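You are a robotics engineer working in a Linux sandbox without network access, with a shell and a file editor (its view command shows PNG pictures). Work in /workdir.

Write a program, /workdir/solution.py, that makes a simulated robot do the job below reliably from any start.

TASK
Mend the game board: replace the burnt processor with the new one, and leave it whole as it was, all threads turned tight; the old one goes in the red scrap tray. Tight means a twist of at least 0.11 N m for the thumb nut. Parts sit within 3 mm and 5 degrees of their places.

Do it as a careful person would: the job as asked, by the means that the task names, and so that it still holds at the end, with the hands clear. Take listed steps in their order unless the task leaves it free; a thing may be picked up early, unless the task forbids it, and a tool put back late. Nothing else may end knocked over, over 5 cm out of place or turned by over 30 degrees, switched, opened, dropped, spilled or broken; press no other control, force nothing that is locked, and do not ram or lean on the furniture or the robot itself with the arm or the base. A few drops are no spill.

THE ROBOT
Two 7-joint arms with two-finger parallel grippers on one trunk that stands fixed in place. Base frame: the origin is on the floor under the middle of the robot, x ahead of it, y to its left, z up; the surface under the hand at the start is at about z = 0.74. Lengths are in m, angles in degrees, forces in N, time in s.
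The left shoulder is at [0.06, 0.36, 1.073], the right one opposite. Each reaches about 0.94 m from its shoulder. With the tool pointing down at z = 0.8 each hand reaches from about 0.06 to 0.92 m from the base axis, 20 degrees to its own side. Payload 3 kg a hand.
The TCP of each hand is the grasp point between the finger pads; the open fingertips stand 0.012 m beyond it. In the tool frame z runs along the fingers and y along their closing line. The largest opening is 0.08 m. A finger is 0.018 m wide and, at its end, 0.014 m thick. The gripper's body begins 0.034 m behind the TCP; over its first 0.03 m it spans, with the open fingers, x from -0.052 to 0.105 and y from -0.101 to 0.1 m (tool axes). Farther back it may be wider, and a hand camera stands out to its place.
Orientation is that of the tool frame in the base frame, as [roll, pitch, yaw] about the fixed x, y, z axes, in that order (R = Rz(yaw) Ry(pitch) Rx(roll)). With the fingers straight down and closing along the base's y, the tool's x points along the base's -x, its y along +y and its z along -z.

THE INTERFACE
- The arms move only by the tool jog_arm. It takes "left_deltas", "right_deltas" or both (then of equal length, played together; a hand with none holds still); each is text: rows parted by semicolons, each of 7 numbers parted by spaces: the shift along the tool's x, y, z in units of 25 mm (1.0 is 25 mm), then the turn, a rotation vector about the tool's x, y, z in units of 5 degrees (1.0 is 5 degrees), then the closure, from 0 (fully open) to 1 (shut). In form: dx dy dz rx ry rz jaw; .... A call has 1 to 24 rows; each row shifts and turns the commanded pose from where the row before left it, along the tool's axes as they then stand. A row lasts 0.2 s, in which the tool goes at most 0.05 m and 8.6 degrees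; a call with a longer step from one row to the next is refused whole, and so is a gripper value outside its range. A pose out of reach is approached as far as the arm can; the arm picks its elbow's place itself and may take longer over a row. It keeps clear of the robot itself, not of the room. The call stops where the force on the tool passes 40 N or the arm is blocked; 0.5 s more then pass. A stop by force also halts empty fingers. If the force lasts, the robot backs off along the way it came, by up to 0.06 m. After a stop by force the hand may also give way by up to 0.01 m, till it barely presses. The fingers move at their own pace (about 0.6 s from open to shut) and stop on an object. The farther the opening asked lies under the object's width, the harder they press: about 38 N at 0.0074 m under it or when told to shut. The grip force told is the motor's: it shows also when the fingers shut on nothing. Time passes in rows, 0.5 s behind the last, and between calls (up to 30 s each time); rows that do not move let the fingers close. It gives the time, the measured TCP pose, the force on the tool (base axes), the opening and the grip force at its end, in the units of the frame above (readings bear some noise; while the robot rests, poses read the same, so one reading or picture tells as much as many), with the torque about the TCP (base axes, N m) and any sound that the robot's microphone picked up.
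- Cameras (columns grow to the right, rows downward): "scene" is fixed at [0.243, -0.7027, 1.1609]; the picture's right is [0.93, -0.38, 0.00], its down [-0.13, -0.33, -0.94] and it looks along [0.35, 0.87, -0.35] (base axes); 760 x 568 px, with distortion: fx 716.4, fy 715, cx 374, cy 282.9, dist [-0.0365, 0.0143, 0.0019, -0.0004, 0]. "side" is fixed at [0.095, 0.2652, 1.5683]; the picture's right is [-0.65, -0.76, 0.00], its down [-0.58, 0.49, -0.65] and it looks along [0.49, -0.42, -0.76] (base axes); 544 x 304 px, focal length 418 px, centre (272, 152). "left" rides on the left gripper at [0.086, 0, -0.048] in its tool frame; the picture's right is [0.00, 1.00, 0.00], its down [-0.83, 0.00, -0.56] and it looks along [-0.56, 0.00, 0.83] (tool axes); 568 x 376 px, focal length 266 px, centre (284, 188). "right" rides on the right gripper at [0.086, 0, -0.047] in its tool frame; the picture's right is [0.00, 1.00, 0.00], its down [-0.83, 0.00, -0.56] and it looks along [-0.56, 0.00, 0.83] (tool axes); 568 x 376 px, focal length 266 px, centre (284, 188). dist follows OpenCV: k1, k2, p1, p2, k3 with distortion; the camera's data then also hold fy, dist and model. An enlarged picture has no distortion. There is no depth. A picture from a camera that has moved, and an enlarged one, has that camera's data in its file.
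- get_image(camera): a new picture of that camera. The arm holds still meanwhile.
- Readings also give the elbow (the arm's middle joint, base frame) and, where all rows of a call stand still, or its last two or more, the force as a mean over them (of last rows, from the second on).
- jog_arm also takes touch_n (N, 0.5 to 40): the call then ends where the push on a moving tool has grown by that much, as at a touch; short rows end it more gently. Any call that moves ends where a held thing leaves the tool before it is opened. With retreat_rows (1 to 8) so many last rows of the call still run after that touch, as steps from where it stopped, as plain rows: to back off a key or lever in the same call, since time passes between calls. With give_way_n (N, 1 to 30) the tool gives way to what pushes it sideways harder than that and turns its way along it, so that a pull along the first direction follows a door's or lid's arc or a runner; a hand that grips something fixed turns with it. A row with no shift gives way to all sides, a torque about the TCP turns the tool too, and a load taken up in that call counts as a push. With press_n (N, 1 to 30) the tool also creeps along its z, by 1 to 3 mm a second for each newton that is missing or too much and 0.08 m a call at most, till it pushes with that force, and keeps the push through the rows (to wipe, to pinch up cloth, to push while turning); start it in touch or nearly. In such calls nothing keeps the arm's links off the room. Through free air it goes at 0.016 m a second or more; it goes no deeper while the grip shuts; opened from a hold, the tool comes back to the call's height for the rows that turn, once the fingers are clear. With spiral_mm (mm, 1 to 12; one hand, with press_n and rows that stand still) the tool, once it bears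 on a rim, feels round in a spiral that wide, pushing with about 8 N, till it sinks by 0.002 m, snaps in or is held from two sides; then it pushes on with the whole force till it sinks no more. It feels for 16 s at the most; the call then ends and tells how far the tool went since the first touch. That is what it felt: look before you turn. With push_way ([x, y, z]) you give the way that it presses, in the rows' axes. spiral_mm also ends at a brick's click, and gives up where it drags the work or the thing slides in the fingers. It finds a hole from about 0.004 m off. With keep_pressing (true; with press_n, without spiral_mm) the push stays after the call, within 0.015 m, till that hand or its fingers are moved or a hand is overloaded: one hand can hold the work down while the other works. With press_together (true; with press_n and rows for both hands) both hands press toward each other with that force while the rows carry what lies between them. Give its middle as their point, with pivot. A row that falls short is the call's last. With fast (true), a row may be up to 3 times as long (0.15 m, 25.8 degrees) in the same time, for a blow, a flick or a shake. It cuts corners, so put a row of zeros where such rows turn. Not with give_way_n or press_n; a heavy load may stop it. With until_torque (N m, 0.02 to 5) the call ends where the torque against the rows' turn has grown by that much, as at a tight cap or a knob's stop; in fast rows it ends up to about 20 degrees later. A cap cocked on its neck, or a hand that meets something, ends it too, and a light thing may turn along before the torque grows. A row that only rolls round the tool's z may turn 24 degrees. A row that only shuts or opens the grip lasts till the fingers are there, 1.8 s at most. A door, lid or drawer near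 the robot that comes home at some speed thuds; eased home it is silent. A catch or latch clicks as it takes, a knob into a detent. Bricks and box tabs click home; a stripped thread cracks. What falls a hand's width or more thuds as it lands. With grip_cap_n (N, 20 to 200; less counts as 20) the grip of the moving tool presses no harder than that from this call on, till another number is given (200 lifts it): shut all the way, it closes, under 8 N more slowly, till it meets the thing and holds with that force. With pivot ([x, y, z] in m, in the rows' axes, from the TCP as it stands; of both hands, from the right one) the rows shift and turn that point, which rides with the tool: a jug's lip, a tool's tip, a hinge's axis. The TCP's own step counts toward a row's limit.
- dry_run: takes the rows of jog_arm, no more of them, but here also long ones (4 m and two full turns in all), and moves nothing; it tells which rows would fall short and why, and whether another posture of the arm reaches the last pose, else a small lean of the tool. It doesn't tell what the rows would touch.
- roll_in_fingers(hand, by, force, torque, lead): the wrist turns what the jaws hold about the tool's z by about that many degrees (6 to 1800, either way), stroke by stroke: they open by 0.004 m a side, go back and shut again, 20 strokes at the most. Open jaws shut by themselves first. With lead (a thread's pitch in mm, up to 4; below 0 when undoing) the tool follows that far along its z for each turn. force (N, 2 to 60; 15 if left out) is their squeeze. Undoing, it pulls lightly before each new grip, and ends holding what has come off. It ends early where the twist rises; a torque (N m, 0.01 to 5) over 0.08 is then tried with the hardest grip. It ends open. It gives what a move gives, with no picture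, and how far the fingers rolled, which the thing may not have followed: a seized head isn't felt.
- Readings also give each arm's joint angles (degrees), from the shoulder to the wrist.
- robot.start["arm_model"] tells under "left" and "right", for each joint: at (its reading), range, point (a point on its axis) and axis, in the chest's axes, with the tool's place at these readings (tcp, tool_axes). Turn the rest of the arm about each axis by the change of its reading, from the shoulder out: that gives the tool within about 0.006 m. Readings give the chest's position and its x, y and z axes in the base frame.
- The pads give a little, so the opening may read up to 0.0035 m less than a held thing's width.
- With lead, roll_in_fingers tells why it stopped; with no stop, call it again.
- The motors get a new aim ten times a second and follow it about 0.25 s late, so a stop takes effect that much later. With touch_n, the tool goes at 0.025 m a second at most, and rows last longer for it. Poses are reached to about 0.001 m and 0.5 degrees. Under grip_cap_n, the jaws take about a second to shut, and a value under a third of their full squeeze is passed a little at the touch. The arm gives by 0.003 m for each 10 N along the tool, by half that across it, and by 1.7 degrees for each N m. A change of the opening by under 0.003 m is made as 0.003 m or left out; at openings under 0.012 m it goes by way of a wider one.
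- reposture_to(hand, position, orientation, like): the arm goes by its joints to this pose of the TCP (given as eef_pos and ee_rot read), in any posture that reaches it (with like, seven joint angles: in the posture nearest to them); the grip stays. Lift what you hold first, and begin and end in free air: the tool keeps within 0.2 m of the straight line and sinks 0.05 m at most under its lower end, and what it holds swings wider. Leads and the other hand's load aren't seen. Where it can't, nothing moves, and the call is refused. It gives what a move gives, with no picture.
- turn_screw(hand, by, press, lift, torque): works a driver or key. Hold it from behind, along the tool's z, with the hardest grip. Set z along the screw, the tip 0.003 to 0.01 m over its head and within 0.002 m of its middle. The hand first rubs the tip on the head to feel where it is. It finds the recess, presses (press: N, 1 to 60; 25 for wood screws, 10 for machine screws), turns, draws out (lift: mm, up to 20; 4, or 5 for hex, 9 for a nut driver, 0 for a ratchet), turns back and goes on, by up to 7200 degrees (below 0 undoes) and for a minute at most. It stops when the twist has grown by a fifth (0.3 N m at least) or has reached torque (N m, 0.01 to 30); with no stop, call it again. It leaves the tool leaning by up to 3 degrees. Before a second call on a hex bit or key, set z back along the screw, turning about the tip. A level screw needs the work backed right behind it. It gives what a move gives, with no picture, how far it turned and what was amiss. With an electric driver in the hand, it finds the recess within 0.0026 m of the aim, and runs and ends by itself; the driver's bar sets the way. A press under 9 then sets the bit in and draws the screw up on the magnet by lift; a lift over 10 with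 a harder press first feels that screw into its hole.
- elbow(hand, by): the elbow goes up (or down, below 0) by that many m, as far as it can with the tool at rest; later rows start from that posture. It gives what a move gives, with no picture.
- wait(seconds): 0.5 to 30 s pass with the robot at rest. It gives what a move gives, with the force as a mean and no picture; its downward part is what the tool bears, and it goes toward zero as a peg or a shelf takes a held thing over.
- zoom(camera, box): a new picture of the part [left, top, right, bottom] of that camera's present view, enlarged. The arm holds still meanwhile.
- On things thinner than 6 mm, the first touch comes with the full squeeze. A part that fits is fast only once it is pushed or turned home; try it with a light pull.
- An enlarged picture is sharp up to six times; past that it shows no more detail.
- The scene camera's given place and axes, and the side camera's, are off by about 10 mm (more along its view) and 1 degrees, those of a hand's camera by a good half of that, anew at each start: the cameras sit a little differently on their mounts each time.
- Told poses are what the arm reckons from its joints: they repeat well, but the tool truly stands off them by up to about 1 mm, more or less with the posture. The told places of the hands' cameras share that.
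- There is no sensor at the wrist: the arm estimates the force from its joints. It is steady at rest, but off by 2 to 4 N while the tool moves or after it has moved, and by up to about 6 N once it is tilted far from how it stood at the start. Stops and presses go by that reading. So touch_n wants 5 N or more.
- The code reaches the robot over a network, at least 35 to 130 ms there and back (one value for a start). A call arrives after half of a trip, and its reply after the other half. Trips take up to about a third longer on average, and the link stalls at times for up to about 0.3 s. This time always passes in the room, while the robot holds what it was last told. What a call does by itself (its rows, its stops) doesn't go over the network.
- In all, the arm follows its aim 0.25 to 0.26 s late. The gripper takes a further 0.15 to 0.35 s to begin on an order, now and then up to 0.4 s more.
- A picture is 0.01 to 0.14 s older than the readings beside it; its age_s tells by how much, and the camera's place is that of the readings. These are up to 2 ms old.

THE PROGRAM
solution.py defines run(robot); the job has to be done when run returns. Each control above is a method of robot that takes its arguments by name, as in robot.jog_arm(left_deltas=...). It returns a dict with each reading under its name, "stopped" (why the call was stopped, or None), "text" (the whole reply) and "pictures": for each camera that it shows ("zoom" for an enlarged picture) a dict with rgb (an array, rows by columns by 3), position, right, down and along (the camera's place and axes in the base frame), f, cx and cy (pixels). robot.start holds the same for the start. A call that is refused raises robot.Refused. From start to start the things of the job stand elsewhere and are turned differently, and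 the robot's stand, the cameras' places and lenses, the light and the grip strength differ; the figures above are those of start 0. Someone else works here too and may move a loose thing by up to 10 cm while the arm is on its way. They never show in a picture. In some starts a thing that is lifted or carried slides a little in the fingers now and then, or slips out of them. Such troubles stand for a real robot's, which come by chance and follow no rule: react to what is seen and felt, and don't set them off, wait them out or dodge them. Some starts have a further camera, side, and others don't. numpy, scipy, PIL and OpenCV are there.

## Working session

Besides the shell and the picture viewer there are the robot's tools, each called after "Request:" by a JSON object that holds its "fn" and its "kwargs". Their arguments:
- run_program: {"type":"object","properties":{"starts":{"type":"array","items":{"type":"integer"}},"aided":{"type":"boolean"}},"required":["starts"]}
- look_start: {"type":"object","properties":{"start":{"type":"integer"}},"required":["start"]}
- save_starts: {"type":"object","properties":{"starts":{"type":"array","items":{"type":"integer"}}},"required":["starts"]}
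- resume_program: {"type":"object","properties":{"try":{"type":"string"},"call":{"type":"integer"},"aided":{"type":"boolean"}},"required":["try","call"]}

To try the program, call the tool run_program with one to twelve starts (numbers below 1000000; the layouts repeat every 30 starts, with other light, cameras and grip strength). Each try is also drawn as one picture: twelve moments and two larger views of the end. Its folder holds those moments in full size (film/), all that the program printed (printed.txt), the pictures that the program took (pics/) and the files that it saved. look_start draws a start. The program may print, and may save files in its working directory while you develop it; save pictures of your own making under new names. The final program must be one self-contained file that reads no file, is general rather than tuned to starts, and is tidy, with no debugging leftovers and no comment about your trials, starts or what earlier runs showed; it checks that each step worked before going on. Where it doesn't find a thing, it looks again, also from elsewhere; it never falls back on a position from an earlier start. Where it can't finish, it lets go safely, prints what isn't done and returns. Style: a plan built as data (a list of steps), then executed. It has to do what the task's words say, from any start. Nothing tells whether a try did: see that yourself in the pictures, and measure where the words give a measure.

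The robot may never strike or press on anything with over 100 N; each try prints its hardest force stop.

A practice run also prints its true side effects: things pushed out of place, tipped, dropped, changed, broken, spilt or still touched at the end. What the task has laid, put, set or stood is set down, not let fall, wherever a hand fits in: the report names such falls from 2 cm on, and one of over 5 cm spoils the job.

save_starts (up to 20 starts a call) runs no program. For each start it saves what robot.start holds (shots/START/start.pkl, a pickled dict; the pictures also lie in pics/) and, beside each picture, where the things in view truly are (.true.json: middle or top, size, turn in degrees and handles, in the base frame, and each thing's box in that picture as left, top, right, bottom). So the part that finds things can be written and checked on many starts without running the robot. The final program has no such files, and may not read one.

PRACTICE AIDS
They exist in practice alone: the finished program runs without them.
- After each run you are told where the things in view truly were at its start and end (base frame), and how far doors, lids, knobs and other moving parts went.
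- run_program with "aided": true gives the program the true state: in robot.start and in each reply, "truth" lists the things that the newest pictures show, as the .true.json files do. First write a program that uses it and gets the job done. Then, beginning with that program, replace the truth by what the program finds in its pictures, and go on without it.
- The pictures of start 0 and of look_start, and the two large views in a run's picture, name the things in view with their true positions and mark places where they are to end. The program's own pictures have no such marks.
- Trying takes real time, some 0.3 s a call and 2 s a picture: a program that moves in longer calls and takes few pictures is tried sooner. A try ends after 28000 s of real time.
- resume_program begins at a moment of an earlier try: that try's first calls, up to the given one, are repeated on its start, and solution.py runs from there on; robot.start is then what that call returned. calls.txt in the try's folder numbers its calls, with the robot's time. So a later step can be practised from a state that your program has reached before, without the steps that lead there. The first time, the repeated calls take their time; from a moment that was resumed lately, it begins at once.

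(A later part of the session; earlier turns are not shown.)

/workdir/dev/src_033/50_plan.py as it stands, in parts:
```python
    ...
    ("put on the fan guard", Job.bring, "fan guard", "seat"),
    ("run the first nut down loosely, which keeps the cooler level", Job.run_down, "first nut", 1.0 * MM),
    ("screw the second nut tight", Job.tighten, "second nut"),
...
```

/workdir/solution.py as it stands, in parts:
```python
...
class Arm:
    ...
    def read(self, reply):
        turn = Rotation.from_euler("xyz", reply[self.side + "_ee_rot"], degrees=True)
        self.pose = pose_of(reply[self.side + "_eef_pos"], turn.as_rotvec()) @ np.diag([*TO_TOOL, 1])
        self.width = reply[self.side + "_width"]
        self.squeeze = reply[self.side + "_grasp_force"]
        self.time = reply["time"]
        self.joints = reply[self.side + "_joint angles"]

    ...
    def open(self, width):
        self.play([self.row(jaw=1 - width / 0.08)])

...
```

Request:
{"fn": "run_program", "kwargs": {"starts": [244,246,259,112,0,5,7,12], "aided": true}}

```text
start 244: the program ran to its end; ended at 965 s after 615 calls; force stops 0; side effects: none; picture: runs/039_start244/film.png
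truly, at the start (base frame, m): game board middle [0.556, 0.015, 0.776], turned -124.0 degrees; heat sink middle [0.567, 0.032, 0.775], turned -124.0 degrees; cooling fan middle [0.567, 0.032, 0.792], turned -124.0 degrees; fan guard middle [0.567, 0.032, 0.803], turned -124.0 degrees; new processor middle [0.598, -0.192, 0.756], turned -90.0 degrees; thumb nut middle [0.562, 0.06, 0.811], turned -124.0 degrees; thumb nut middle [0.572, 0.004, 0.811], turned -124.0 degrees; burnt processor middle [0.567, 0.032, 0.761], turned -124.0 degrees; game scrap top [0.605, 0.272, 0.744], turned -118.0 degrees; pink spares tray middle [0.598, -0.192, 0.755], turned -90.0 degrees; red scrap tray middle [0.605, 0.272, 0.755], turned -118.0 degrees; orange t-shirt middle [0.648, -0.48, 0.77], its own corners (two of the hem, then the upper outer ends) [[0.571, -0.46, 0.742], [0.638, -0.509, 0.745], [0.636, -0.566, 0.741], [0.593, -0.391, 0.741]], the middle of its top edge [0.746, -0.505, 0.749], 18% lying open; yellow cloth middle [0.64, 0.536, 0.756], its own corners [[0.615, 0.605, 0.741], [0.564, 0.522, 0.741], [0.694, 0.417, 0.741], [0.734, 0.595, 0.741]], 34% lying open
truly, at the end (base frame, m): game board middle [0.555, 0.016, 0.776], turned -125.0 degrees; heat sink middle [0.567, 0.032, 0.775], turned -125.0 degrees; cooling fan middle [0.567, 0.032, 0.792], turned -125.0 degrees; fan guard middle [0.567, 0.032, 0.802], turned -125.0 degrees; new processor middle [0.567, 0.032, 0.761], turned -125.0 degrees; thumb nut middle [0.562, 0.06, 0.811], turned 53.0 degrees; thumb nut middle [0.572, 0.004, 0.811], turned -75.0 degrees; burnt processor middle [0.607, 0.273, 0.748], turned -121.0 degrees; game scrap top [0.605, 0.272, 0.744], turned -118.0 degrees; orange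 t-shirt middle [0.648, -0.48, 0.77], its own corners (two of the hem, then the upper outer ends) [[0.571, -0.46, 0.742], [0.638, -0.509, 0.745], [0.636, -0.566, 0.741], [0.593, -0.391, 0.741]], the middle of its top edge [0.746, -0.505, 0.749], 18% lying open; yellow cloth middle [0.64, 0.536, 0.756], its own corners [[0.615, 0.605, 0.741], [0.564, 0.522, 0.741], [0.694, 0.417, 0.741], [0.734, 0.595, 0.741]], 34% lying open; teal handheld middle [0.57, 0.71, 0.749], turned 0.0 degrees; red scrap tray middle [0.605, 0.272, 0.755], turned -118.0 degrees; brown mailer right inner wall middle [0.426, 0.769, 0.741], turned to 0.0 degrees (shut 90.0, open 0.0); brown mailer right wall top middle [0.426, 0.802, 0.741], turned to 0.0 degrees (shut 90.0, open 0.0); pink spares tray middle [0.598, -0.192, 0.755], turned -90.0 degrees
truly, parts that move: brown mailer right inner wall turns from 90 (shut) to 0 (open) degrees: 0 at the start, 0 to 0 on the way, 0 at the end; brown mailer right wall top turns from 90 (shut) to 0 (open) degrees: 0 at the start, 0 to 0 on the way, 0 at the end; brown mailer right back ear turns from 90 (shut) to 0 (open) degrees: 0 at the start, 0 to 0 on the way, 0 at the end
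L 1 [-0.6/-0.2 g0]
[1.3/1.5 g0]
s+(20:271 20:270 20:269 20:226 28:25 36:21 =1082) [1.2/-0.6 g2] f+(20:259 20:249 20:237 20:141 28:1 36:0 =887) [-0.5/-0.5 g0]
s+(36:0 50:1 70:1 100:1 200:1 200:1 200:0 =5) [-0.4/-0.5 g0] f+(36:0 50:0 70:0 100:0 200:0 200:0 200:0 =0) [-0.5/-0.5 g0] s+(36:0 200:1 =1) [-0.5/-0.5 g0]
The board is mended.
sim time 965, calls 615

start 246: the program ran to its end; ended at 1220 s after 766 calls; force stops 0; side effects: none; picture: runs/039_start246/film.png
truly, at the start (base frame, m): game board middle [0.634, 0.035, 0.776], turned -98.0 degrees; heat sink middle [0.636, 0.055, 0.775], turned -98.0 degrees; cooling fan middle [0.636, 0.055, 0.792], turned -98.0 degrees; fan guard middle [0.636, 0.055, 0.803], turned -98.0 degrees; new processor middle [0.602, -0.282, 0.756], turned -95.0 degrees; thumb nut middle [0.619, 0.077, 0.811], turned -98.0 degrees; thumb nut middle [0.653, 0.032, 0.811], turned -98.0 degrees; game scrap top [0.612, 0.268, 0.744], turned -102.0 degrees; pink spares tray middle [0.602, -0.282, 0.755], turned -95.0 degrees; red scrap tray middle [0.612, 0.268, 0.755], turned -102.0 degrees; game board leaflet middle [0.892, -0.012, 0.873], turned -76.0 degrees; yellow cloth middle [0.639, 0.487, 0.756], its own corners [[0.615, 0.555, 0.741], [0.564, 0.472, 0.741], [0.694, 0.367, 0.741], [0.734, 0.545, 0.741]], 34% lying open; orange t-shirt middle [0.649, -0.53, 0.77], its own corners (two of the hem, then the upper outer ends) [[0.571, -0.509, 0.742], [0.638, -0.559, 0.745], [0.636, -0.615, 0.741], [0.593, -0.441, 0.741]], the middle of its top edge [0.746, -0.555, 0.749], 18% lying open
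truly, at the end (base frame, m): game board middle [0.631, 0.035, 0.776], turned -98.0 degrees; heat sink middle [0.634, 0.055, 0.775], turned -97.0 degrees; cooling fan middle [0.635, 0.055, 0.792], turned -97.0 degrees; fan guard middle [0.634, 0.055, 0.802], turned -98.0 degrees; new processor middle [0.634, 0.055, 0.761], turned -98.0 degrees; thumb nut middle [0.617, 0.078, 0.811], turned -143.0 degrees; thumb nut middle [0.651, 0.033, 0.811], turned 96.0 degrees; burnt processor middle [0.612, 0.267, 0.748], turned -102.0 degrees; game scrap top [0.612, 0.268, 0.744], turned -102.0 degrees; orange t-shirt middle [0.649, -0.53, 0.77], its own corners (two of the hem, then the upper outer ends) [[0.571, -0.509, 0.742], [0.638, -0.559, 0.745], [0.636, -0.615, 0.741], [0.593, -0.441, 0.741]], the middle of its top edge [0.746, -0.555, 0.749], 18% lying open; yellow cloth middle [0.639, 0.487, 0.756], its own corners [[0.615, 0.555, 0.741], [0.564, 0.472, 0.741], [0.694, 0.367, 0.741], [0.734, 0.545, 0.741]], 34% lying open; teal handheld middle [0.57, 0.66, 0.749], turned 0.0 degrees; pink spares tray middle [0.602, -0.282, 0.755], turned -95.0 degrees; red scrap tray middle [0.612, 0.268, 0.755], turned -102.0 degrees; brown mailer right inner wall middle [0.426, 0.72, 0.741], turned to 0.0 degrees (shut 90.0, open 0.0); brown mailer right wall top middle [0.426, 0.752, 0.741], turned to 0.0 degrees (shut 90.0, open 0.0)
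truly, parts that move: brown mailer right inner wall turns from 90 (shut) to 0 (open) degrees: 0 at the start, 0 to 0 on the way, 0 at the end; brown mailer right wall top turns from 90 (shut) to 0 (open) degrees: 0 at the start, 0 to 0 on the way, 0 at the end; brown mailer right back ear turns from 90 (shut) to 0 (open) degrees: 0 at the start, 0 to 0 on the way, 0 at the end; brown mailer right lid wing turns from 90 (shut) to 0 (open) degrees: 0 at the start, 0 to 0 on the way, 0 at the end
L 2 [0.0/0.1 g0]
  trouble: the heat sink slipped out of the hand
  trouble: the burnt processor doesn't come free
  trouble: the heat sink slipped out of the hand
  trouble: the heat sink slipped out of the hand
  trouble: the second nut slipped out of the hand
[1.8/1.7 g0]
s+(20:270 20:270 20:270 20:226 28:33 36:16 =1085) [1.9/-0.2 g1] f+(20:269 20:267 20:260 20:95 28:0 36:0 =891) [0.1/-0.3 g0]
s+(36:0 50:3 70:2 100:1 200:3 200:3 200:1 =13) [0.2/-0.2 g0] f+(36:0 50:0 70:0 100:0 200:0 200:0 200:0 =0) [0.1/-0.3 g0] s+(36:0 200:2 =2) [0.2/-0.3 g0]
The board is mended.
sim time 1220, calls 766

start 259: the program ran to its end; ended at 1238 s after 860 calls; force stops 0; side effects: none; picture: runs/039_start259/film.png
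truly, at the start (base frame, m): game board middle [0.661, -0.08, 0.776], turned -68.0 degrees; heat sink middle [0.654, -0.061, 0.775], turned -68.0 degrees; cooling fan middle [0.653, -0.061, 0.792], turned -68.0 degrees; fan guard middle [0.653, -0.061, 0.803], turned -68.0 degrees; new processor middle [0.744, -0.309, 0.756], turned -84.0 degrees; thumb nut middle [0.628, -0.05, 0.811], turned -68.0 degrees; thumb nut middle [0.68, -0.073, 0.811], turned -68.0 degrees; burnt processor middle [0.654, -0.061, 0.761], turned -68.0 degrees; game scrap top [0.771, 0.215, 0.744], turned -81.0 degrees; pink spares tray middle [0.744, -0.309, 0.755], turned -84.0 degrees; red scrap tray middle [0.771, 0.215, 0.755], turned -81.0 degrees
truly, at the end (base frame, m): game board middle [0.66, -0.08, 0.776], turned -69.0 degrees; heat sink middle [0.652, -0.061, 0.774], turned -69.0 degrees; cooling fan middle [0.652, -0.062, 0.792], turned -69.0 degrees; fan guard middle [0.652, -0.061, 0.802], turned -69.0 degrees; new processor middle [0.652, -0.061, 0.761], turned -69.0 degrees; thumb nut middle [0.626, -0.05, 0.811], turned 30.0 degrees; thumb nut middle [0.678, -0.072, 0.811], turned -149.0 degrees; burnt processor middle [0.772, 0.213, 0.748], turned -78.0 degrees; game scrap top [0.771, 0.215, 0.744], turned -81.0 degrees; teal handheld middle [0.72, 0.61, 0.749], turned 0.0 degrees; orange t-shirt middle [0.799, -0.58, 0.77], its own corners (two of the hem, then the upper outer ends) [[0.721, -0.559, 0.742], [0.788, -0.609, 0.745], [0.786, -0.665, 0.741], [0.743, -0.491, 0.741]], the middle of its top edge [0.896, -0.605, 0.749], 18% lying open; yellow cloth middle [0.789, 0.437, 0.756], its own corners [[0.765, 0.505, 0.741], [0.714, 0.422, 0.741], [0.844, 0.317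, 0.741], [0.884, 0.495, 0.741]], 34% lying open; pink spares tray middle [0.744, -0.309, 0.755], turned -84.0 degrees; red scrap tray middle [0.771, 0.215, 0.755], turned -81.0 degrees
truly, parts that move: brown mailer right inner wall turns from 90 (shut) to 0 (open) degrees: 0 at the start, 0 to 0 on the way, 0 at the end
L 3 [0.1/0.0 g0]
[1.2/1.1 g0]
s+(20:160 20:137 =297) f+(20:160 20:137 =297) [0.5/0.4 g0]
f45 s46 f45 s45 f44 s45 f45 s45 f45 s46 f45 s45 f28 s38 f30 s31 f1 s16 f1 s1 [-0.1/-0.2 g0]
f+(20:1 28:9 36:24 =34) s+(20:2 28:7 36:16 =25) [0.0/-0.2 g0]
s+(36:12 50:13 70:0 100:1 200:1 200:1 200:1 =29) [-0.1/-0.3 g0] f+(36:1 50:5 70:1 100:1 200:0 200:1 200:1 =10) [-0.1/-0.2 g0] s+(36:1 200:1 =2) [-0.2/-0.3 g0]
The board is mended.
sim time 1238, calls 860

start 112: the program ran to its end; ended at 1193 s after 831 calls; force stops 0; side effects: none; picture: runs/039_start112/film.png
truly, at the start (base frame, m): game board middle [0.588, -0.091, 0.776], turned -101.0 degrees; heat sink middle [0.592, -0.071, 0.775], turned -101.0 degrees; cooling fan middle [0.592, -0.071, 0.792], turned -101.0 degrees; fan guard middle [0.592, -0.071, 0.803], turned -101.0 degrees; new processor middle [0.604, -0.29, 0.756], turned -87.0 degrees; thumb nut middle [0.577, -0.048, 0.811], turned -101.0 degrees; thumb nut middle [0.608, -0.095, 0.811], turned -101.0 degrees; burnt processor middle [0.592, -0.071, 0.761], turned -101.0 degrees; game scrap top [0.594, 0.192, 0.744], turned -74.0 degrees; pink spares tray middle [0.604, -0.29, 0.755], turned -87.0 degrees; red scrap tray middle [0.594, 0.192, 0.755], turned -74.0 degrees; orange t-shirt middle [0.649, -0.58, 0.77], its own corners (two of the hem, then the upper outer ends) [[0.571, -0.559, 0.742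], [0.638, -0.609, 0.745], [0.636, -0.665, 0.741], [0.593, -0.491, 0.741]], the middle of its top edge [0.746, -0.605, 0.749], 18% lying open; large orange button middle [0.898, -0.35, 1.309], turned -90.0 degrees; large green button middle [0.898, -0.294, 1.309], turned -90.0 degrees; yellow cloth middle [0.639, 0.437, 0.756], its own corners [[0.615, 0.505, 0.741], [0.564, 0.422, 0.741], [0.694, 0.317, 0.741], [0.734, 0.495, 0.741]], 34% lying open; game board leaflet middle [0.868, -0.164, 0.873], turned -82.0 degrees
truly, at the end (base frame, m): game board middle [0.587, -0.09, 0.776], turned -104.0 degrees; heat sink middle [0.592, -0.071, 0.774], turned -104.0 degrees; cooling fan middle [0.592, -0.071, 0.792], turned -104.0 degrees; fan guard middle [0.592, -0.071, 0.802], turned -104.0 degrees; new processor middle [0.592, -0.071, 0.761], turned -105.0 degrees; thumb nut middle [0.578, -0.047, 0.811], turned -103.0 degrees; thumb nut middle [0.607, -0.095, 0.811], turned -90.0 degrees; burnt processor middle [0.595, 0.193, 0.748], turned -78.0 degrees; game scrap top [0.594, 0.192, 0.744], turned -74.0 degrees; orange t-shirt middle [0.649, -0.58, 0.77], its own corners (two of the hem, then the upper outer ends) [[0.571, -0.559, 0.742], [0.638, -0.609, 0.745], [0.636, -0.665, 0.741], [0.593, -0.491, 0.741]], the middle of its top edge [0.746, -0.605, 0.749], 18% lying open; yellow cloth middle [0.639, 0.437, 0.756], its own corners [[0.615, 0.505, 0.741], [0.564, 0.422, 0.741], [0.694, 0.317, 0.741], [0.734, 0.495, 0.741]], 34% lying open; teal handheld middle [0.57, 0.61, 0.749], turned 0.0 degrees; pink spares tray middle [0.604, -0.29, 0.755], turned -87.0 degrees; red scrap tray middle [0.594, 0.192, 0.755], turned -74.0 degrees; brown mailer tuck flap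 middle [0.677, 0.86, 0.741], turned to -0.0 degrees (shut 90.0, open 0.0)
truly, parts that move: brown mailer right inner wall turns from 90 (shut) to 0 (open) degrees: 0 at the start, 0 to 0 on the way, 0 at the end; brown mailer right back ear turns from 90 (shut) to 0 (open) degrees: 0 at the start, 0 to 0 on the way, 0 at the end; brown mailer right lid wing turns from 90 (shut) to 0 (open) degrees: 0 at the start, 0 to 0 on the way, 0 at the end; brown mailer right wall top turns from 90 (shut) to 0 (open) degrees: 0 at the start, 0 to 0 on the way, 0 at the end; brown mailer right outer wall turns from 90 (shut) to 0 (open) degrees: -0 at the start, -0 to -0 on the way, -0 at the end; brown mailer tuck flap turns from 90 (shut) to 0 (open) degrees: -0 at the start, -0 to -0 on the way, -0 at the end
L 4 [0.5/0.2 g0]
[0.9/1.1 g0]
s+(20:219 =219) f-(20:59 =59) [1.1/0.8 g0]
s46 f45 s45 f44 s45 f45 s46 f45 s45 f45 s46 f46 s45 f45 s46 f44 s45 f23 s9 f32 [0.3/-0.1 g0]
s+(20:13 28:6 36:32 =51) f+(20:1 28:2 36:32 =35) [0.3/-0.0 g0]
s+(36:1 50:1 70:1 100:0 200:1 200:0 200:1 =5) [0.2/-0.1 g0] f+(36:2 50:1 70:1 100:2 200:1 200:0 200:0 =7) [0.3/-0.1 g0] s+(36:1 200:1 =2) [0.3/-0.1 g0]
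The board is mended.
sim time 1193, calls 831

start 0: the program ran to its end; ended at 1051 s after 622 calls; force stops 0; side effects: none; picture: runs/039_start0/film.png
truly, at the start (base frame, m): game board middle [0.487, -0.017, 0.776], turned -90.0 degrees; heat sink middle [0.487, 0.003, 0.775], turned -90.0 degrees; cooling fan middle [0.486, 0.003, 0.792], turned -90.0 degrees; fan guard middle [0.486, 0.003, 0.803], turned -90.0 degrees; new processor middle [0.6, -0.254, 0.756], turned -66.0 degrees; thumb nut middle [0.466, 0.023, 0.811], turned -90.0 degrees; thumb nut middle [0.507, -0.017, 0.811], turned -90.0 degrees; burnt processor middle [0.487, 0.003, 0.761], turned -90.0 degrees; game scrap top [0.587, 0.248, 0.744], turned -109.0 degrees; red scrap tray middle [0.587, 0.248, 0.755], turned -109.0 degrees; pink spares tray middle [0.6, -0.254, 0.755], turned -66.0 degrees; game board leaflet middle [0.824, -0.029, 0.873], turned -78.0 degrees; yellow cloth middle [0.639, 0.487, 0.756], its own corners [[0.615, 0.555, 0.741], [0.564, 0.472, 0.741], [0.694, 0.367, 0.741], [0.734, 0.545, 0.741]], 34% lying open; orange t-shirt middle [0.649, -0.53, 0.77], its own corners (two of the hem, then the upper outer ends) [[0.571, -0.509, 0.742], [0.638, -0.559, 0.745], [0.636, -0.615, 0.741], [0.593, -0.441, 0.741]], the middle of its top edge [0.746, -0.555, 0.749], 18% lying open
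truly, at the end (base frame, m): game board middle [0.484, -0.014, 0.776], turned -97.0 degrees; heat sink middle [0.487, 0.006, 0.775], turned -97.0 degrees; cooling fan middle [0.487, 0.006, 0.792], turned -97.0 degrees; fan guard middle [0.487, 0.005, 0.802], turned -97.0 degrees; new processor middle [0.487, 0.006, 0.761], turned -97.0 degrees; thumb nut middle [0.469, 0.028, 0.811], turned -175.0 degrees; thumb nut middle [0.504, -0.017, 0.811], turned -119.0 degrees; burnt processor middle [0.588, 0.248, 0.748], turned -109.0 degrees; game scrap top [0.587, 0.248, 0.744], turned -109.0 degrees; orange t-shirt middle [0.649, -0.53, 0.77], its own corners (two of the hem, then the upper outer ends) [[0.571, -0.509, 0.742], [0.638, -0.559, 0.745], [0.636, -0.615, 0.741], [0.593, -0.441, 0.741]], the middle of its top edge [0.746, -0.555, 0.749], 18% lying open; yellow cloth middle [0.639, 0.487, 0.756], its own corners [[0.615, 0.555, 0.741], [0.564, 0.472, 0.741], [0.694, 0.367, 0.741], [0.734, 0.545, 0.741]], 34% lying open; teal handheld middle [0.57, 0.66, 0.749], turned 0.0 degrees; brown mailer right inner wall middle [0.426, 0.72, 0.741], turned to 0.0 degrees (shut 90.0, open 0.0); pink spares tray middle [0.6, -0.254, 0.755], turned -66.0 degrees; red scrap tray middle [0.587, 0.248, 0.755], turned -109.0 degrees; brown mailer right wall top middle [0.426, 0.752, 0.741], turned to 0.0 degrees (shut 90.0, open 0.0)
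truly, parts that move: brown mailer right inner wall turns from 90 (shut) to 0 (open) degrees: 0 at the start, 0 to 0 on the way, 0 at the end; brown mailer right wall top turns from 90 (shut) to 0 (open) degrees: 0 at the start, 0 to 0 on the way, 0 at the end; brown mailer right back ear turns from 90 (shut) to 0 (open) degrees: 0 at the start, 0 to 0 on the way, 0 at the end; brown mailer right lid wing turns from 90 (shut) to 0 (open) degrees: 0 at the start, 0 to 0 on the way, 0 at the end
L 5 [0.1/0.1 g0]
[0.7/1.1 g0]
s+(20:265 20:264 20:180 20:5 28:7 36:32 50:3 70:5 100:4 200:3 200:4 200:2 =774) [0.9/-0.3 g1] f+(20:260 20:76 20:1 20:-1 28:0 36:0 =336) [0.2/-0.3 g0]
s+(36:1 50:0 70:0 100:1 200:0 200:1 200:1 =4) [0.3/-0.3 g0] f+(36:0 50:0 70:0 100:0 200:0 200:0 200:0 =0) [0.3/-0.3 g0] s+(36:0 200:1 =1) [0.1/-0.3 g0]
The board is mended.
sim time 1051, calls 622

start 5: the program ran to its end; ended at 1023 s after 485 calls; force stops 0; side effects: none; picture: runs/039_start5/film.png
truly, at the start (base frame, m): game board middle [0.664, 0.017, 0.776], turned -93.0 degrees; heat sink middle [0.665, 0.037, 0.775], turned -93.0 degrees; cooling fan middle [0.665, 0.037, 0.792], turned -93.0 degrees; fan guard middle [0.665, 0.038, 0.803], turned -93.0 degrees; new processor middle [0.648, -0.214, 0.756], turned -69.0 degrees; thumb nut middle [0.646, 0.058, 0.811], turned -93.0 degrees; thumb nut middle [0.684, 0.016, 0.811], turned -93.0 degrees; game scrap top [0.665, 0.313, 0.744], turned -91.0 degrees; pink spares tray middle [0.648, -0.214, 0.755], turned -69.0 degrees; red scrap tray middle [0.665, 0.313, 0.755], turned -91.0 degrees; orange t-shirt middle [0.699, -0.43, 0.77], its own corners (two of the hem, then the upper outer ends) [[0.621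, -0.409, 0.742], [0.688, -0.459, 0.745], [0.686, -0.515, 0.741], [0.643, -0.341, 0.741]], the middle of its top edge [0.796, -0.455, 0.749], 18% lying open
truly, at the end (base frame, m): game board middle [0.664, 0.018, 0.776], turned -94.0 degrees; heat sink middle [0.666, 0.038, 0.775], turned -95.0 degrees; cooling fan middle [0.666, 0.038, 0.792], turned -95.0 degrees; fan guard middle [0.665, 0.038, 0.802], turned -95.0 degrees; new processor middle [0.666, 0.038, 0.761], turned -94.0 degrees; thumb nut middle [0.647, 0.06, 0.811], turned 93.0 degrees; thumb nut middle [0.684, 0.017, 0.811], turned -25.0 degrees; burnt processor middle [0.666, 0.315, 0.748], turned -90.0 degrees; game scrap top [0.665, 0.313, 0.744], turned -91.0 degrees; orange t-shirt middle [0.699, -0.43, 0.77], its own corners (two of the hem, then the upper outer ends) [[0.621, -0.409, 0.742], [0.688, -0.459, 0.745], [0.686, -0.515, 0.741], [0.643, -0.341, 0.741]], the middle of its top edge [0.796, -0.455, 0.749], 18% lying open; yellow cloth middle [0.689, 0.587, 0.756], its own corners [[0.665, 0.655, 0.741], [0.614, 0.572, 0.741], [0.744, 0.467, 0.741], [0.784, 0.645, 0.741]], 34% lying open; red scrap tray middle [0.665, 0.313, 0.755], turned -91.0 degrees; teal handheld middle [0.62, 0.76, 0.749], turned 0.0 degrees; pink spares tray middle [0.648, -0.214, 0.755], turned -69.0 degrees; brown mailer right inner wall middle [0.476, 0.82, 0.741], turned to 0.0 degrees (shut 90.0, open 0.0)
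truly, parts that move: brown mailer right inner wall turns from 90 (shut) to 0 (open) degrees: 0 at the start, 0 to 0 on the way, 0 at the end
L 6 [0.4/0.2 g0]
roll{fingers rolled: 873.0 strokes: 7 stopped: the twist at the wrist rose to the torque asked for} [0.2/- g1]
roll{fingers rolled: 781.0 strokes: 7 stopped: the twist at the wrist rose to the torque asked for} [0.2/0.2 g0]
f+(20:4 20:1 28:3 36:28 =36) s+(20:1 20:0 28:0 36:0 =1) [0.2/0.1 g0]
The board is mended.
sim time 1023, calls 485

start 7: the program ran to its end; ended at 992 s after 488 calls; force stops 0; side effects: none; picture: runs/039_start7/film.png
truly, at the start (base frame, m): game board middle [0.592, 0.072, 0.776], turned -81.0 degrees; heat sink middle [0.589, 0.092, 0.775], turned -81.0 degrees; cooling fan middle [0.589, 0.092, 0.792], turned -81.0 degrees; fan guard middle [0.589, 0.092, 0.803], turned -81.0 degrees; new processor middle [0.555, -0.31, 0.756], turned -120.0 degrees; thumb nut middle [0.566, 0.108, 0.811], turned -81.0 degrees; thumb nut middle [0.612, 0.075, 0.811], turned -81.0 degrees; burnt processor middle [0.589, 0.092, 0.761], turned -81.0 degrees; game scrap top [0.541, 0.271, 0.744], turned -79.0 degrees; red scrap tray middle [0.541, 0.271, 0.755], turned -79.0 degrees; yellow cloth middle [0.589, 0.487, 0.756], its own corners [[0.565, 0.555, 0.741], [0.514, 0.472, 0.741], [0.644, 0.367, 0.741], [0.684, 0.545, 0.741]], 34% lying open; pink spares tray middle [0.555, -0.31, 0.755], turned -120.0 degrees; game board leaflet middle [0.801, -0.044, 0.873], turned -90.0 degrees
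truly, at the end (base frame, m): game board middle [0.59, 0.074, 0.776], turned -80.0 degrees; heat sink middle [0.586, 0.092, 0.775], turned -81.0 degrees; cooling fan middle [0.586, 0.094, 0.792], turned -81.0 degrees; fan guard middle [0.586, 0.093, 0.802], turned -80.0 degrees; new processor middle [0.586, 0.093, 0.761], turned -81.0 degrees; thumb nut middle [0.563, 0.11, 0.811], turned 59.0 degrees; thumb nut middle [0.609, 0.077, 0.811], turned -126.0 degrees; burnt processor middle [0.543, 0.272, 0.748], turned -78.0 degrees; game scrap top [0.541, 0.271, 0.744], turned -79.0 degrees; orange t-shirt middle [0.599, -0.53, 0.77], its own corners (two of the hem, then the upper outer ends) [[0.521, -0.509, 0.742], [0.588, -0.559, 0.745], [0.586, -0.615, 0.741], [0.543, -0.441, 0.741]], the middle of its top edge [0.696, -0.555, 0.749], 18% lying open; yellow cloth middle [0.589, 0.487, 0.756], its own corners [[0.565, 0.555, 0.741], [0.514, 0.472, 0.741], [0.644, 0.367, 0.741], [0.684, 0.545, 0.741]], 34% lying open; teal handheld middle [0.52, 0.66, 0.749], turned 0.0 degrees; pink spares tray middle [0.555, -0.31, 0.755], turned -120.0 degrees; red scrap tray middle [0.541, 0.271, 0.755], turned -79.0 degrees; brown mailer right inner wall middle [0.376, 0.719, 0.741], turned to 0.0 degrees (shut 90.0, open 0.0); brown mailer right lid wing middle [0.547, 0.804, 0.741], turned to 0.0 degrees (shut 90.0, open 0.0)
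truly, parts that move: brown mailer right lid wing turns from 90 (shut) to 0 (open) degrees: 0 at the start, 0 to 0 on the way, 0 at the end; brown mailer right inner wall turns from 90 (shut) to 0 (open) degrees: 0 at the start, 0 to 0 on the way, 0 at the end; brown mailer right back ear turns from 90 (shut) to 0 (open) degrees: 0 at the start, 0 to 0 on the way, 0 at the end
L 7 [0.1/-0.0 g0]
roll{fingers rolled: 867.0 strokes: 8 stopped: the twist at the wrist rose to the torque asked for} [-0.3/- g2]
roll{fingers rolled: 791.0 strokes: 7 stopped: the twist at the wrist rose to the torque asked for} [-0.2/0.0 g0]
f+(20:1 20:1 28:2 36:6 =10) s+(20:2 20:0 28:0 36:0 =2) [-0.2/-0.0 g0]
The board is mended.
sim time 992, calls 488

start 12: the program ran to its end; ended at 1193 s after 838 calls; force stops 0; side effects: none; picture: runs/039_start12/film.png
truly, at the start (base frame, m): game board middle [0.646, -0.013, 0.776], turned -86.0 degrees; heat sink middle [0.644, 0.007, 0.775], turned -86.0 degrees; cooling fan middle [0.644, 0.007, 0.792], turned -86.0 degrees; fan guard middle [0.644, 0.007, 0.803], turned -86.0 degrees; new processor middle [0.746, -0.23, 0.756], turned -108.0 degrees; thumb nut middle [0.623, 0.025, 0.811], turned -86.0 degrees; thumb nut middle [0.666, -0.012, 0.811], turned -86.0 degrees; burnt processor middle [0.644, 0.007, 0.761], turned -86.0 degrees; game scrap top [0.752, 0.33, 0.744], turned -98.0 degrees; pink spares tray middle [0.746, -0.23, 0.755], turned -108.0 degrees; orange t-shirt middle [0.799, -0.48, 0.77], its own corners (two of the hem, then the upper outer ends) [[0.721, -0.459, 0.742], [0.788, -0.509, 0.745], [0.786, -0.565, 0.741], [0.743, -0.391, 0.741]], the middle of its top edge [0.896, -0.505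, 0.749], 18% lying open; red scrap tray middle [0.752, 0.33, 0.755], turned -98.0 degrees
truly, at the end (base frame, m): game board middle [0.643, -0.013, 0.776], turned -85.0 degrees; heat sink middle [0.642, 0.007, 0.775], turned -85.0 degrees; cooling fan middle [0.641, 0.007, 0.792], turned -85.0 degrees; fan guard middle [0.641, 0.007, 0.803], turned -84.0 degrees; new processor middle [0.641, 0.007, 0.761], turned -85.0 degrees; thumb nut middle [0.62, 0.025, 0.811], turned -126.0 degrees; thumb nut middle [0.663, -0.011, 0.811], turned 109.0 degrees; burnt processor middle [0.753, 0.331, 0.748], turned -97.0 degrees; game scrap top [0.752, 0.33, 0.744], turned -98.0 degrees; orange t-shirt middle [0.799, -0.48, 0.77], its own corners (two of the hem, then the upper outer ends) [[0.721, -0.459, 0.742], [0.788, -0.509, 0.745], [0.786, -0.565, 0.741], [0.743, -0.391, 0.741]], the middle of its top edge [0.896, -0.505, 0.749], 18% lying open; yellow cloth middle [0.789, 0.537, 0.756], its own corners [[0.765, 0.605, 0.741], [0.714, 0.522, 0.741], [0.844, 0.417, 0.741], [0.884, 0.595, 0.741]], 34% lying open; teal handheld middle [0.72, 0.71, 0.749], turned 0.0 degrees; brown mailer right inner wall middle [0.576, 0.77, 0.741], turned to 0.0 degrees (shut 90.0, open 0.0); red scrap tray middle [0.752, 0.33, 0.755], turned -98.0 degrees; brown mailer right wall top middle [0.576, 0.802, 0.741], turned to 0.0 degrees (shut 90.0, open 0.0); brown mailer right outer wall middle [0.576, 0.835, 0.741], turned to -0.0 degrees (shut 90.0, open 0.0)
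truly, parts that move: brown mailer right inner wall turns from 90 (shut) to 0 (open) degrees: 0 at the start, 0 to 0 on the way, 0 at the end; brown mailer right wall top turns from 90 (shut) to 0 (open) degrees: 0 at the start, 0 to 0 on the way, 0 at the end; brown mailer right outer wall turns from 90 (shut) to 0 (open) degrees: -0 at the start, -0 to -0 on the way, -0 at the end; brown mailer right back ear turns from 90 (shut) to 0 (open) degrees: 0 at the start, 0 to 0 on the way, 0 at the end
L 8 [-0.3/-0.1 g0]
[1.8/1.0 g0]
s+(20:167 20:159 =326) f+(20:205 20:201 20:202 20:199 =807) [0.2/0.4 g0]
s42 f51 s45 f45 s46 f46 s45 f44 s44 f17 s44 f0 s44 f1 s18 f0 s0 f0 s0 f0 [-0.0/-0.2 g0]
f weak(2:1 5:0 9:1 14:0 20:1 28:15 40:41) f weak(2:40) f weak(2:41) [0.1/-0.3 g0] s weak(2:19 5:43) [0.1/-0.1 g0]
The board is mended.
sim time 1192, calls 838
```

```bash
cd /workdir
grep -n "!!\|^ *[0-9.]* *[0-9]* bring\|STOP\|hold (" runs/039_start246/log.txt | cut -c1-210 | sed -n 1,70p; cat dev/lg.sh
```

```text
131:  47.0   30 bring first nut mat
250: 138.4   69       . roll l n1 {'hand': 'left', 'by': -900, 'lead': -0.7, 'force': 20} -> [619.1, 77.6, 830.0] w15.3 g17 F[-0.1, 0.5, -2.5] M0.04 j7 111 STOP it has come off its thread and is still held
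285: 152.7   80 bring second nut mat
398: 248.9  123       . roll l n1 {'hand': 'left', 'by': -900, 'lead': -0.7, 'force': 20} -> [653.0, 31.5, 829.1] w15.3 g16 F[-0.7, -1.1, -1.6] M0.00 j7 107 STOP it has come off its thread and is still held
414: 259.8  128           . jog_ l n7 {'touch_n': 6} -> [486.7, 124.1, 754.1] w15.2 g26 F[0.2, 0.0, 0.1] M0.02 j7 18 STOP stopped in row 7 (left hand): the force on the tool changed by as much as was asked; the
432: 263.9  134 bring fan guard mat
466: 275.3  143   hold (-0.1 0.0 -13.1 y0.0 t0.0)
494: 286.6  152 bring fan mat
531: 301.5  164   hold (-0.1 0.0 -15.8 y-0.0 t0.0)
559: 312.7  173 bring heat sink mat
592: 327.1  183           . jog_ l n14 {'touch_n': 9} -> [636.7, 54.3, 825.3] w43.7 g0 F[0.2, -0.9, -3.1] M-0.12 j7 19 STOP stopped in row 10 (left hand): the held thing left the tool; the commanded pose is now
593: 327.1  183       !! feel Trouble the heat sink slipped out of the hand
594: 327.1  183     !! lift Trouble the heat sink slipped out of the hand
595: 327.1  183   !! pick Trouble the heat sink slipped out of the hand
596: 327.1  183 !! bring Trouble the heat sink slipped out of the hand
604: 329.9  185 bring heat sink mat
810: 366.2  210   hold (-0.2 0.1 -20.3 y0.0 t0.0)
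838: 377.5  219 bring burnt processor scrap
877: 397.4  233           . jog_ l n16 {'touch_n': 9} -> [635.4, 54.8, 775.3] w29.0 g25 F[1.7, -0.6, -2.6] M-0.01 j7 17 STOP stopped in row 4 (left hand): the force on the tool changed by as much as was asked; 
882: 398.2  234     !! lift Trouble the burnt processor doesn't come free
883: 398.2  234   !! pick Trouble the burnt processor doesn't come free
884: 398.2  234 !! bring Trouble the burnt processor doesn't come free
892: 403.4  236 bring burnt processor scrap
1099: 436.8  257         . jog_ l n15 {'touch_n': 6} -> [635.6, 53.6, 772.8] w41.0 g0 F[-0.7, 0.3, 0.9] M-0.06 j7 18 STOP stopped in row 15 (left hand): the force on the tool changed by as much as was asked; th
1118: 450.3  269   hold (-0.0 0.1 -16.4 y0.0 t0.0)
1162: 466.1  284 bring new processor seat
1260: 512.0  315   hold (-0.4 0.0 -15.2 y0.0 t0.0)
1277: 518.6  320         hold (0.1 0.2 -14.6 y0.2 t0.0) [0.    0.    0.004]
1315: 533.2  336 bring heat sink seat
1345: 548.1  346   hold (-0.5 0.0 -19.6 y0.0 t0.0)
1349: 551.1  347           . jog_ r n15  -> [620.4, 13.5, 847.5] w26.1 g0 F[-1.5, -2.5, 0.2] M0.11 j7 50 STOP stopped in row 11 (right hand): the held thing left the tool; the commanded pose is now the measured
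1350: 551.1  347       !! line_up Trouble the heat sink slipped out of the hand
1351: 551.1  347     !! insert Trouble the heat sink slipped out of the hand
1352: 551.1  347   !! mount Trouble the heat sink slipped out of the hand
1353: 551.1  347 !! bring Trouble the heat sink slipped out of the hand
1360: 552.3  348 bring heat sink seat
1634: 602.9  378   hold (21.4 0.0 -18.8 y90.0 t0.0)
1642: 607.1  380         . jog_ l n5  -> [557.4, -155.9, 781.8] w41.9 g0 F[-0.3, 0.5, -1.4] M0.02 j7 -40 STOP stopped in row 5 (left hand): the held thing left the tool; the commanded pose is now the measured o
1643: 607.1  380     !! set_down Trouble the heat sink slipped out of the hand
1644: 607.1  380   !! park Trouble the heat sink slipped out of the hand
1645: 607.1  380 !! bring Trouble the heat sink slipped out of the hand
1653: 611.9  382 bring heat sink seat
1871: 662.8  414   hold (0.2 0.0 -19.2 y-90.0 t0.0)
1881: 667.8  417           . jog_ r n7 {'touch_n': 6} -> [556.9, -156.1, 760.0] w49.7 g27 F[0.7, 0.1, 2.5] M0.04 j7 -37 STOP stopped in row 7 (right hand): the force on the tool changed by as much as was asked;
1917: 683.9  430   hold (-0.2 0.0 -18.7 y0.0 t0.0)
1934: 689.2  435         hold (0.1 0.3 -18.2 y-0.1 t0.0) [ 0.     0.    -0.001]
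1965: 699.9  444 bring fan seat
1998: 721.8  457   hold (-0.1 0.0 -15.5 y-0.0 t0.0)
2015: 727.0  462         hold (-0.1 0.3 -15.3 y-0.1 t0.0) [ 0.     0.    -0.002]
2050: 739.6  475 bring fan guard seat
2080: 754.1  485   hold (0.2 0.0 -13.6 y0.0 t0.0)
2104: 758.9  490         hold (0.9 0.4 -12.5 y0.0 t0.0) [0. 0. 0.]
2170: 785.2  512     hold (-0.3 0.0 -14.5 y15.0 t0.0)
2187: 789.4  517           hold (-0.0 0.4 -14.3 y0.0 t0.0) [0. 0. 0.]
2194: 793.5  520             . jog_ l n6 {'touch_n': 6} -> [617.5, 77.7, 824.7] w15.9 g25 F[0.9, 0.8, 0.4] M-0.08 j7 30 STOP stopped in row 6 (left hand): the force on the tool changed by as much as was asked; 
2296: 854.2  552           . jog_ l n6  -> [486.3, 124.6, 830.4] w0.0 g0 F[1.4, 0.1, -0.8] M0.00 j7 23 STOP stopped in row 5 (left hand): the held thing left the tool; the commanded pose is now the measured one
2297: 854.2  552       !! lift Trouble the second nut slipped out of the hand
2298: 854.2  552     !! pick Trouble the second nut slipped out of the hand
2299: 854.2  552   !! bring Trouble the second nut slipped out of the hand
2300: 854.2  552 !! run_down Trouble the second nut slipped out of the hand
2513: 889.8  580     hold (0.0 0.0 -15.8 y136.6 t0.0)
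2537: 895.8  585           hold (0.3 0.4 -15.7 y0.0 t0.0) [0. 0. 0.]
2544: 899.9  588             . jog_ l n6 {'touch_n': 6} -> [651.7, 32.8, 826.1] w15.2 g27 F[-0.2, 0.3, -0.1] M0.07 j7 33 STOP stopped in row 6 (left hand): the force on the tool changed by as much as was asked;
#!/bin/sh
# lg.sh run from_time to_time [width] : compact log
awk -v a=$2 -v b=$3 '$1+0>=a && $1+0<=b' /workdir/runs/$1/log.txt | grep -v "TRUTH \(game\|yellow\|orange\|pink\|red\|teal\|brown\|large\|button\)\|fit BOARD\|track_board\|find BOARD\|see_board\| feel \| settle \|rise_of\|   text: " | sed 's/   */  /g; s/the commanded pose.*//; s/{.touch_n.: /{t/; s/{.grip_cap_n.: 28}/cap/; s/jog_ //; s/\[0\.0.*\]$//; s/ M-*0\.[0-9]*//' | cut -c1-${4:-150}
```

```bash
cd /workdir; dev/lg.sh 039_start246 377 451 170 | grep -v "fit \|guesses\|agreed" | sed -n 1,75p
```

```text
 377.5  217  . l n1  -> [555.3, -155.8, 845.1] w63.6 g0 F[-1.6, 0.0, -2.3] j7 46 
 377.5  218  TRUTH heat sink1 [556, -156, 750] yaw -8 tilt 0
 377.5  218  spot left view218 <heat sink mat> 0.7400
 377.5  218  find SINK view218 [ 0.556 -0.156] 0.1300 0.7400 => [[(556.2 -156.3 740.0 y172.5 t0.0) 0.9748]] cpu0.3
 377.5  218  examine left view218 <heat sink mat> (556.2 -156.3 740.0 y172.5 t0.0) 
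 377.5  219  examine => (556.2 -156.3 739.9 y172.5 t0.2)
 377.5  219  spot => (556.2 -156.3 739.9 y-7.5 t0.0)
 377.5  219  see_standing => True
 377.5  219  located <heat sink mat> (556.2 -156.3 739.9 y-7.5 t0.0)
 377.5  219 bring burnt processor scrap
 381.4  220  . l n14  -> [380.2, 140.1, 1039.9] w63.6 g0 F[-0.3, -1.3, -1.1] j7 36 
 382.2  221  . l n1  -> [380.2, 139.9, 1039.8] w63.6 g0 F[-0.4, -1.2, -1.2] j7 36 
 382.2  222  spot_tray view222 scrap [0.54  0.132] 0.4000
 382.2  222  tray_kind view222 (612.0 269.9 740.0 y-6.2 t0.0) => scrap cpu0.0
 382.2  222  spot_tray => True
 382.2  222  locate left <burnt processor seat>
 382.2  222  see_seated left <burnt processor seat>
 385.5  223  . l n12  -> [636.1, 54.0, 874.7] w63.6 g0 F[-2.5, 1.6, -0.1] j7 16 
 386.3  224  . l n1  -> [636.0, 53.9, 875.1] w63.6 g0 F[-1.9, 1.7, -0.3] j7 17 
 386.3  225  spot_board view225 [0.636 0.054] 0.1300
 386.3  225  spot_board => (636.3 53.7 740.0 y-7.6 t0.3)
 386.3  225  board (636.3 53.7 740.0 y-7.6 t0.0)
 386.3  225  examine left view225 <burnt processor seat> (636.3 53.7 757.0 y-7.6 t0.0) 
 386.3  226  examine => (635.9 54.2 757.6 y-7.0 t0.2)
 386.3  226  see_seated => True
 386.3  226  located <burnt processor seat> (635.9 54.2 757.0 y-7.0 t0.0)
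 386.3  226  pick left <burnt processor seat> scrap
 386.3  226  plan_grasp left <burnt processor seat> scrap
 386.3  226  plan_grasp => [(635.9 54.2 772.4 y-7.0 t0.0) 0.0400]
 388.5  227  . l n2  -> [635.9, 53.5, 839.6] w39.9 g0 F[-0.8, 0.7, 0.6] j7 17 
 392.1  228  . l n15 {t6} -> [635.9, 53.7, 773.1] w39.9 g0 F[3.7, 0.2, 0.8] j7 16 
 392.9  229  . l n1  -> [635.8, 53.7, 773.0] w39.9 g0 F[2.8, 0.5, 1.2] j7 16 
 393.7  230  . l n1  -> [636.0, 53.9, 772.4] w39.9 g0 F[2.8, -2.4, 1.7] j7 16 
 394.5  231  . l n1  -> [636.0, 53.9, 772.4] w39.9 g0 F[2.8, -2.4, 1.5] j7 16 
 394.5  231  settled [ 0.1  -0.34  0.  ] yaw -0.37 tilt 0.32
 395.9  232  . l n1 cap -> [636.1, 54.0, 772.4] w29.0 g25 F[2.9, -1.9, 2.2] j7 16 
 395.9  232  lift left <burnt processor seat> (-0.2 0.0 -15.4 y0.0 t0.0)
 397.4  233  . l n16 {t9} -> [635.4, 54.8, 775.3] w29.0 g25 F[1.7, -0.6, -2.6] j7 17 STOP stopped in row 4 (left hand): the force on the tool changed by as much as was as
 398.2  234  . l n1 {t6} -> [635.8, 54.8, 773.3] w29.0 g24 F[-0.4, 0.9, -1.5] j7 17 
 398.2  234  !! lift Trouble the burnt processor doesn't come free
 398.2  234  !! pick Trouble the burnt processor doesn't come free
 398.2  234 !! bring Trouble the burnt processor doesn't come free
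 398.2  234 recover 
 399.4  235  . l n1  -> [635.6, 53.9, 772.5] w41.0 g0 F[-0.6, 1.5, -1.1] j7 16 
 403.4  236  . l n17 {t15} -> [635.9, 54.1, 841.0] w41.0 g0 F[-0.4, 0.8, -1.9] j7 17 
 403.4  236 bring burnt processor scrap
 403.4  236  locate left <burnt processor loose>
 403.4  236  trace left <burnt processor loose>
 404.4  237  . l n2  -> [636.5, 53.3, 875.0] w41.0 g0 F[0.0, 0.2, -2.7] j7 17 
 405.2  238  . l n1  -> [636.5, 53.4, 875.0] w41.0 g0 F[-0.1, 0.3, -2.3] j7 17 
 405.2  239  TRUTH burnt processor1 [635, 55, 761] yaw -7 tilt 0
 405.2  239  spot_board view239 [0.636 0.054] 0.1300
 405.2  239  spot_board => (635.7 54.1 740.0 y-7.4 t0.3)
 405.2  239  board (635.7 54.1 740.0 y-7.4 t0.0)
 405.2  239  leaflet_foot (635.6 54.9 757.9 y-6.9 t0.1)
 405.2  239  leaflet_foot => (745.7 54.1 740.0 y0.0 t0.0)
 405.2  239  look_for left <burnt processor loose> (595.6 53.4 950.0 y2.1 t0.0)
 405.2  239  leaflet_foot (635.6 54.9 757.9 y-6.9 t0.1)
 405.2  239  leaflet_foot => (745.7 54.1 740.0 y0.0 t0.0)
 407.0  240  . l n3  -> [595.9, 53.6, 950.9] w41.0 g0 F[0.5, -1.6, -1.6] j7 29 
 407.8  241  . l n1  -> [596.0, 53.5, 950.8] w41.0 g0 F[0.0, -1.1, -1.4] j7 29 
 407.8  242  look_for => view242
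 407.8  243  inspect left <burnt processor loose> (634.0 53.5 760.4 y-6.7 t0.8)
 407.8  243  look_for left <burnt processor loose> (634.0 53.6 859.4 y31.9 t0.0)
 407.8  243  leaflet_foot (635.6 54.9 757.9 y-6.9 t0.1)
 407.8  243  leaflet_foot => (745.7 54.1 740.0 y0.0 t0.0)
 417.8  244  . l n6  -> [633.5, 53.6, 859.7] w41.0 g0 F[-0.3, 0.4, -0.6] j7 54 
 418.6  245  . l n1  -> [633.4, 53.5, 859.8] w41.0 g0 F[-0.8, 0.9, -0.1] j7 53 
 418.6  246  look_for => view246
 418.6  247  look_for left <burnt processor loose> (634.0 53.6 859.4 y-88.1 t0.0)
 418.6  247  leaflet_foot (635.6 54.9 757.9 y-6.9 t0.1)
 418.6  247  leaflet_foot => (745.7 54.1 740.0 y0.0 t0.0)
 422.4  248  . l n7  -> [633.9, 53.5, 859.2] w41.0 g0 F[-0.5, 0.6, -1.2] j7 -55 
 423.2  249  . l n1  -> [633.9, 53.4, 859.3] w41.0 g0 F[-0.6, 0.5, -1.2] j7 -55 
 423.2  250  look_for => view250
```

```bash
cd /workdir; sed -i 's/Job.run_down, "first nut", 1.0 \* MM)/Job.run_down, "first nut", 1.4 * MM)/' src/50_plan.py; ./build.sh; awk 'length>120 {print FILENAME": "FNR" "length}' solution.py; python3 - <<'E'
import ast,re,collections
src=open("/workdir/solution.py").read()
tree=ast.parse(src)
defs=collections.Counter(); uses=collections.Counter()
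for n in ast.walk(tree):
    if isinstance(n,(ast.FunctionDef,ast.ClassDef)): defs[n.name]+=1
    elif isinstance(n,ast.Name):
        (defs if isinstance(n.ctx,ast.Store) else uses)[n.id]+=1
    elif isinstance(n,ast.Attribute):
        (defs if isinstance(n.ctx,ast.Store) else uses)[n.attr]+=1
    elif isinstance(n,(ast.Import,ast.ImportFrom)):
        for a in n.names: defs[(a.asname or a.name)]+=1
print("unused:",[k for k in defs if not uses[k] and not k.startswith("__")])
for f in ast.walk(tree):
    if isinstance(f,ast.FunctionDef):
        names={n.id for n in ast.walk(f) if isinstance(n,ast.Name) and isinstance(n.ctx,ast.Load)}
        st={n.id for n in ast.walk(f) if isinstance(n,ast.Name) and isinstance(n.ctx,ast.Store)}|{a.arg for a in f.args.args}
        u=[a for a in st-names if a not in("_","self")]
        if u: print(f.name,u)
E
grep -n -i "truth\|debug\|trial\|earlier\|open(\"\|pickle\|start [0-9]\|TODO\|print(" solution.py; python3 -m pyflakes solution.py 2>&1 | head -5; md5sum solution.py; cp -r src dev/src_040; cp solution.py dev/final_040.py
```

```text
1740 solution.py
unused: ['_']
1714:        print("  trouble:", trouble)
1738:            print("Not done:", "; ".join(step[0] for step in PLAN[number:]))
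1740:    print("The board is mended.")
python3.13: No module named pyflakes
bc34da213ac519e73895539a6959fa78  solution.py
```

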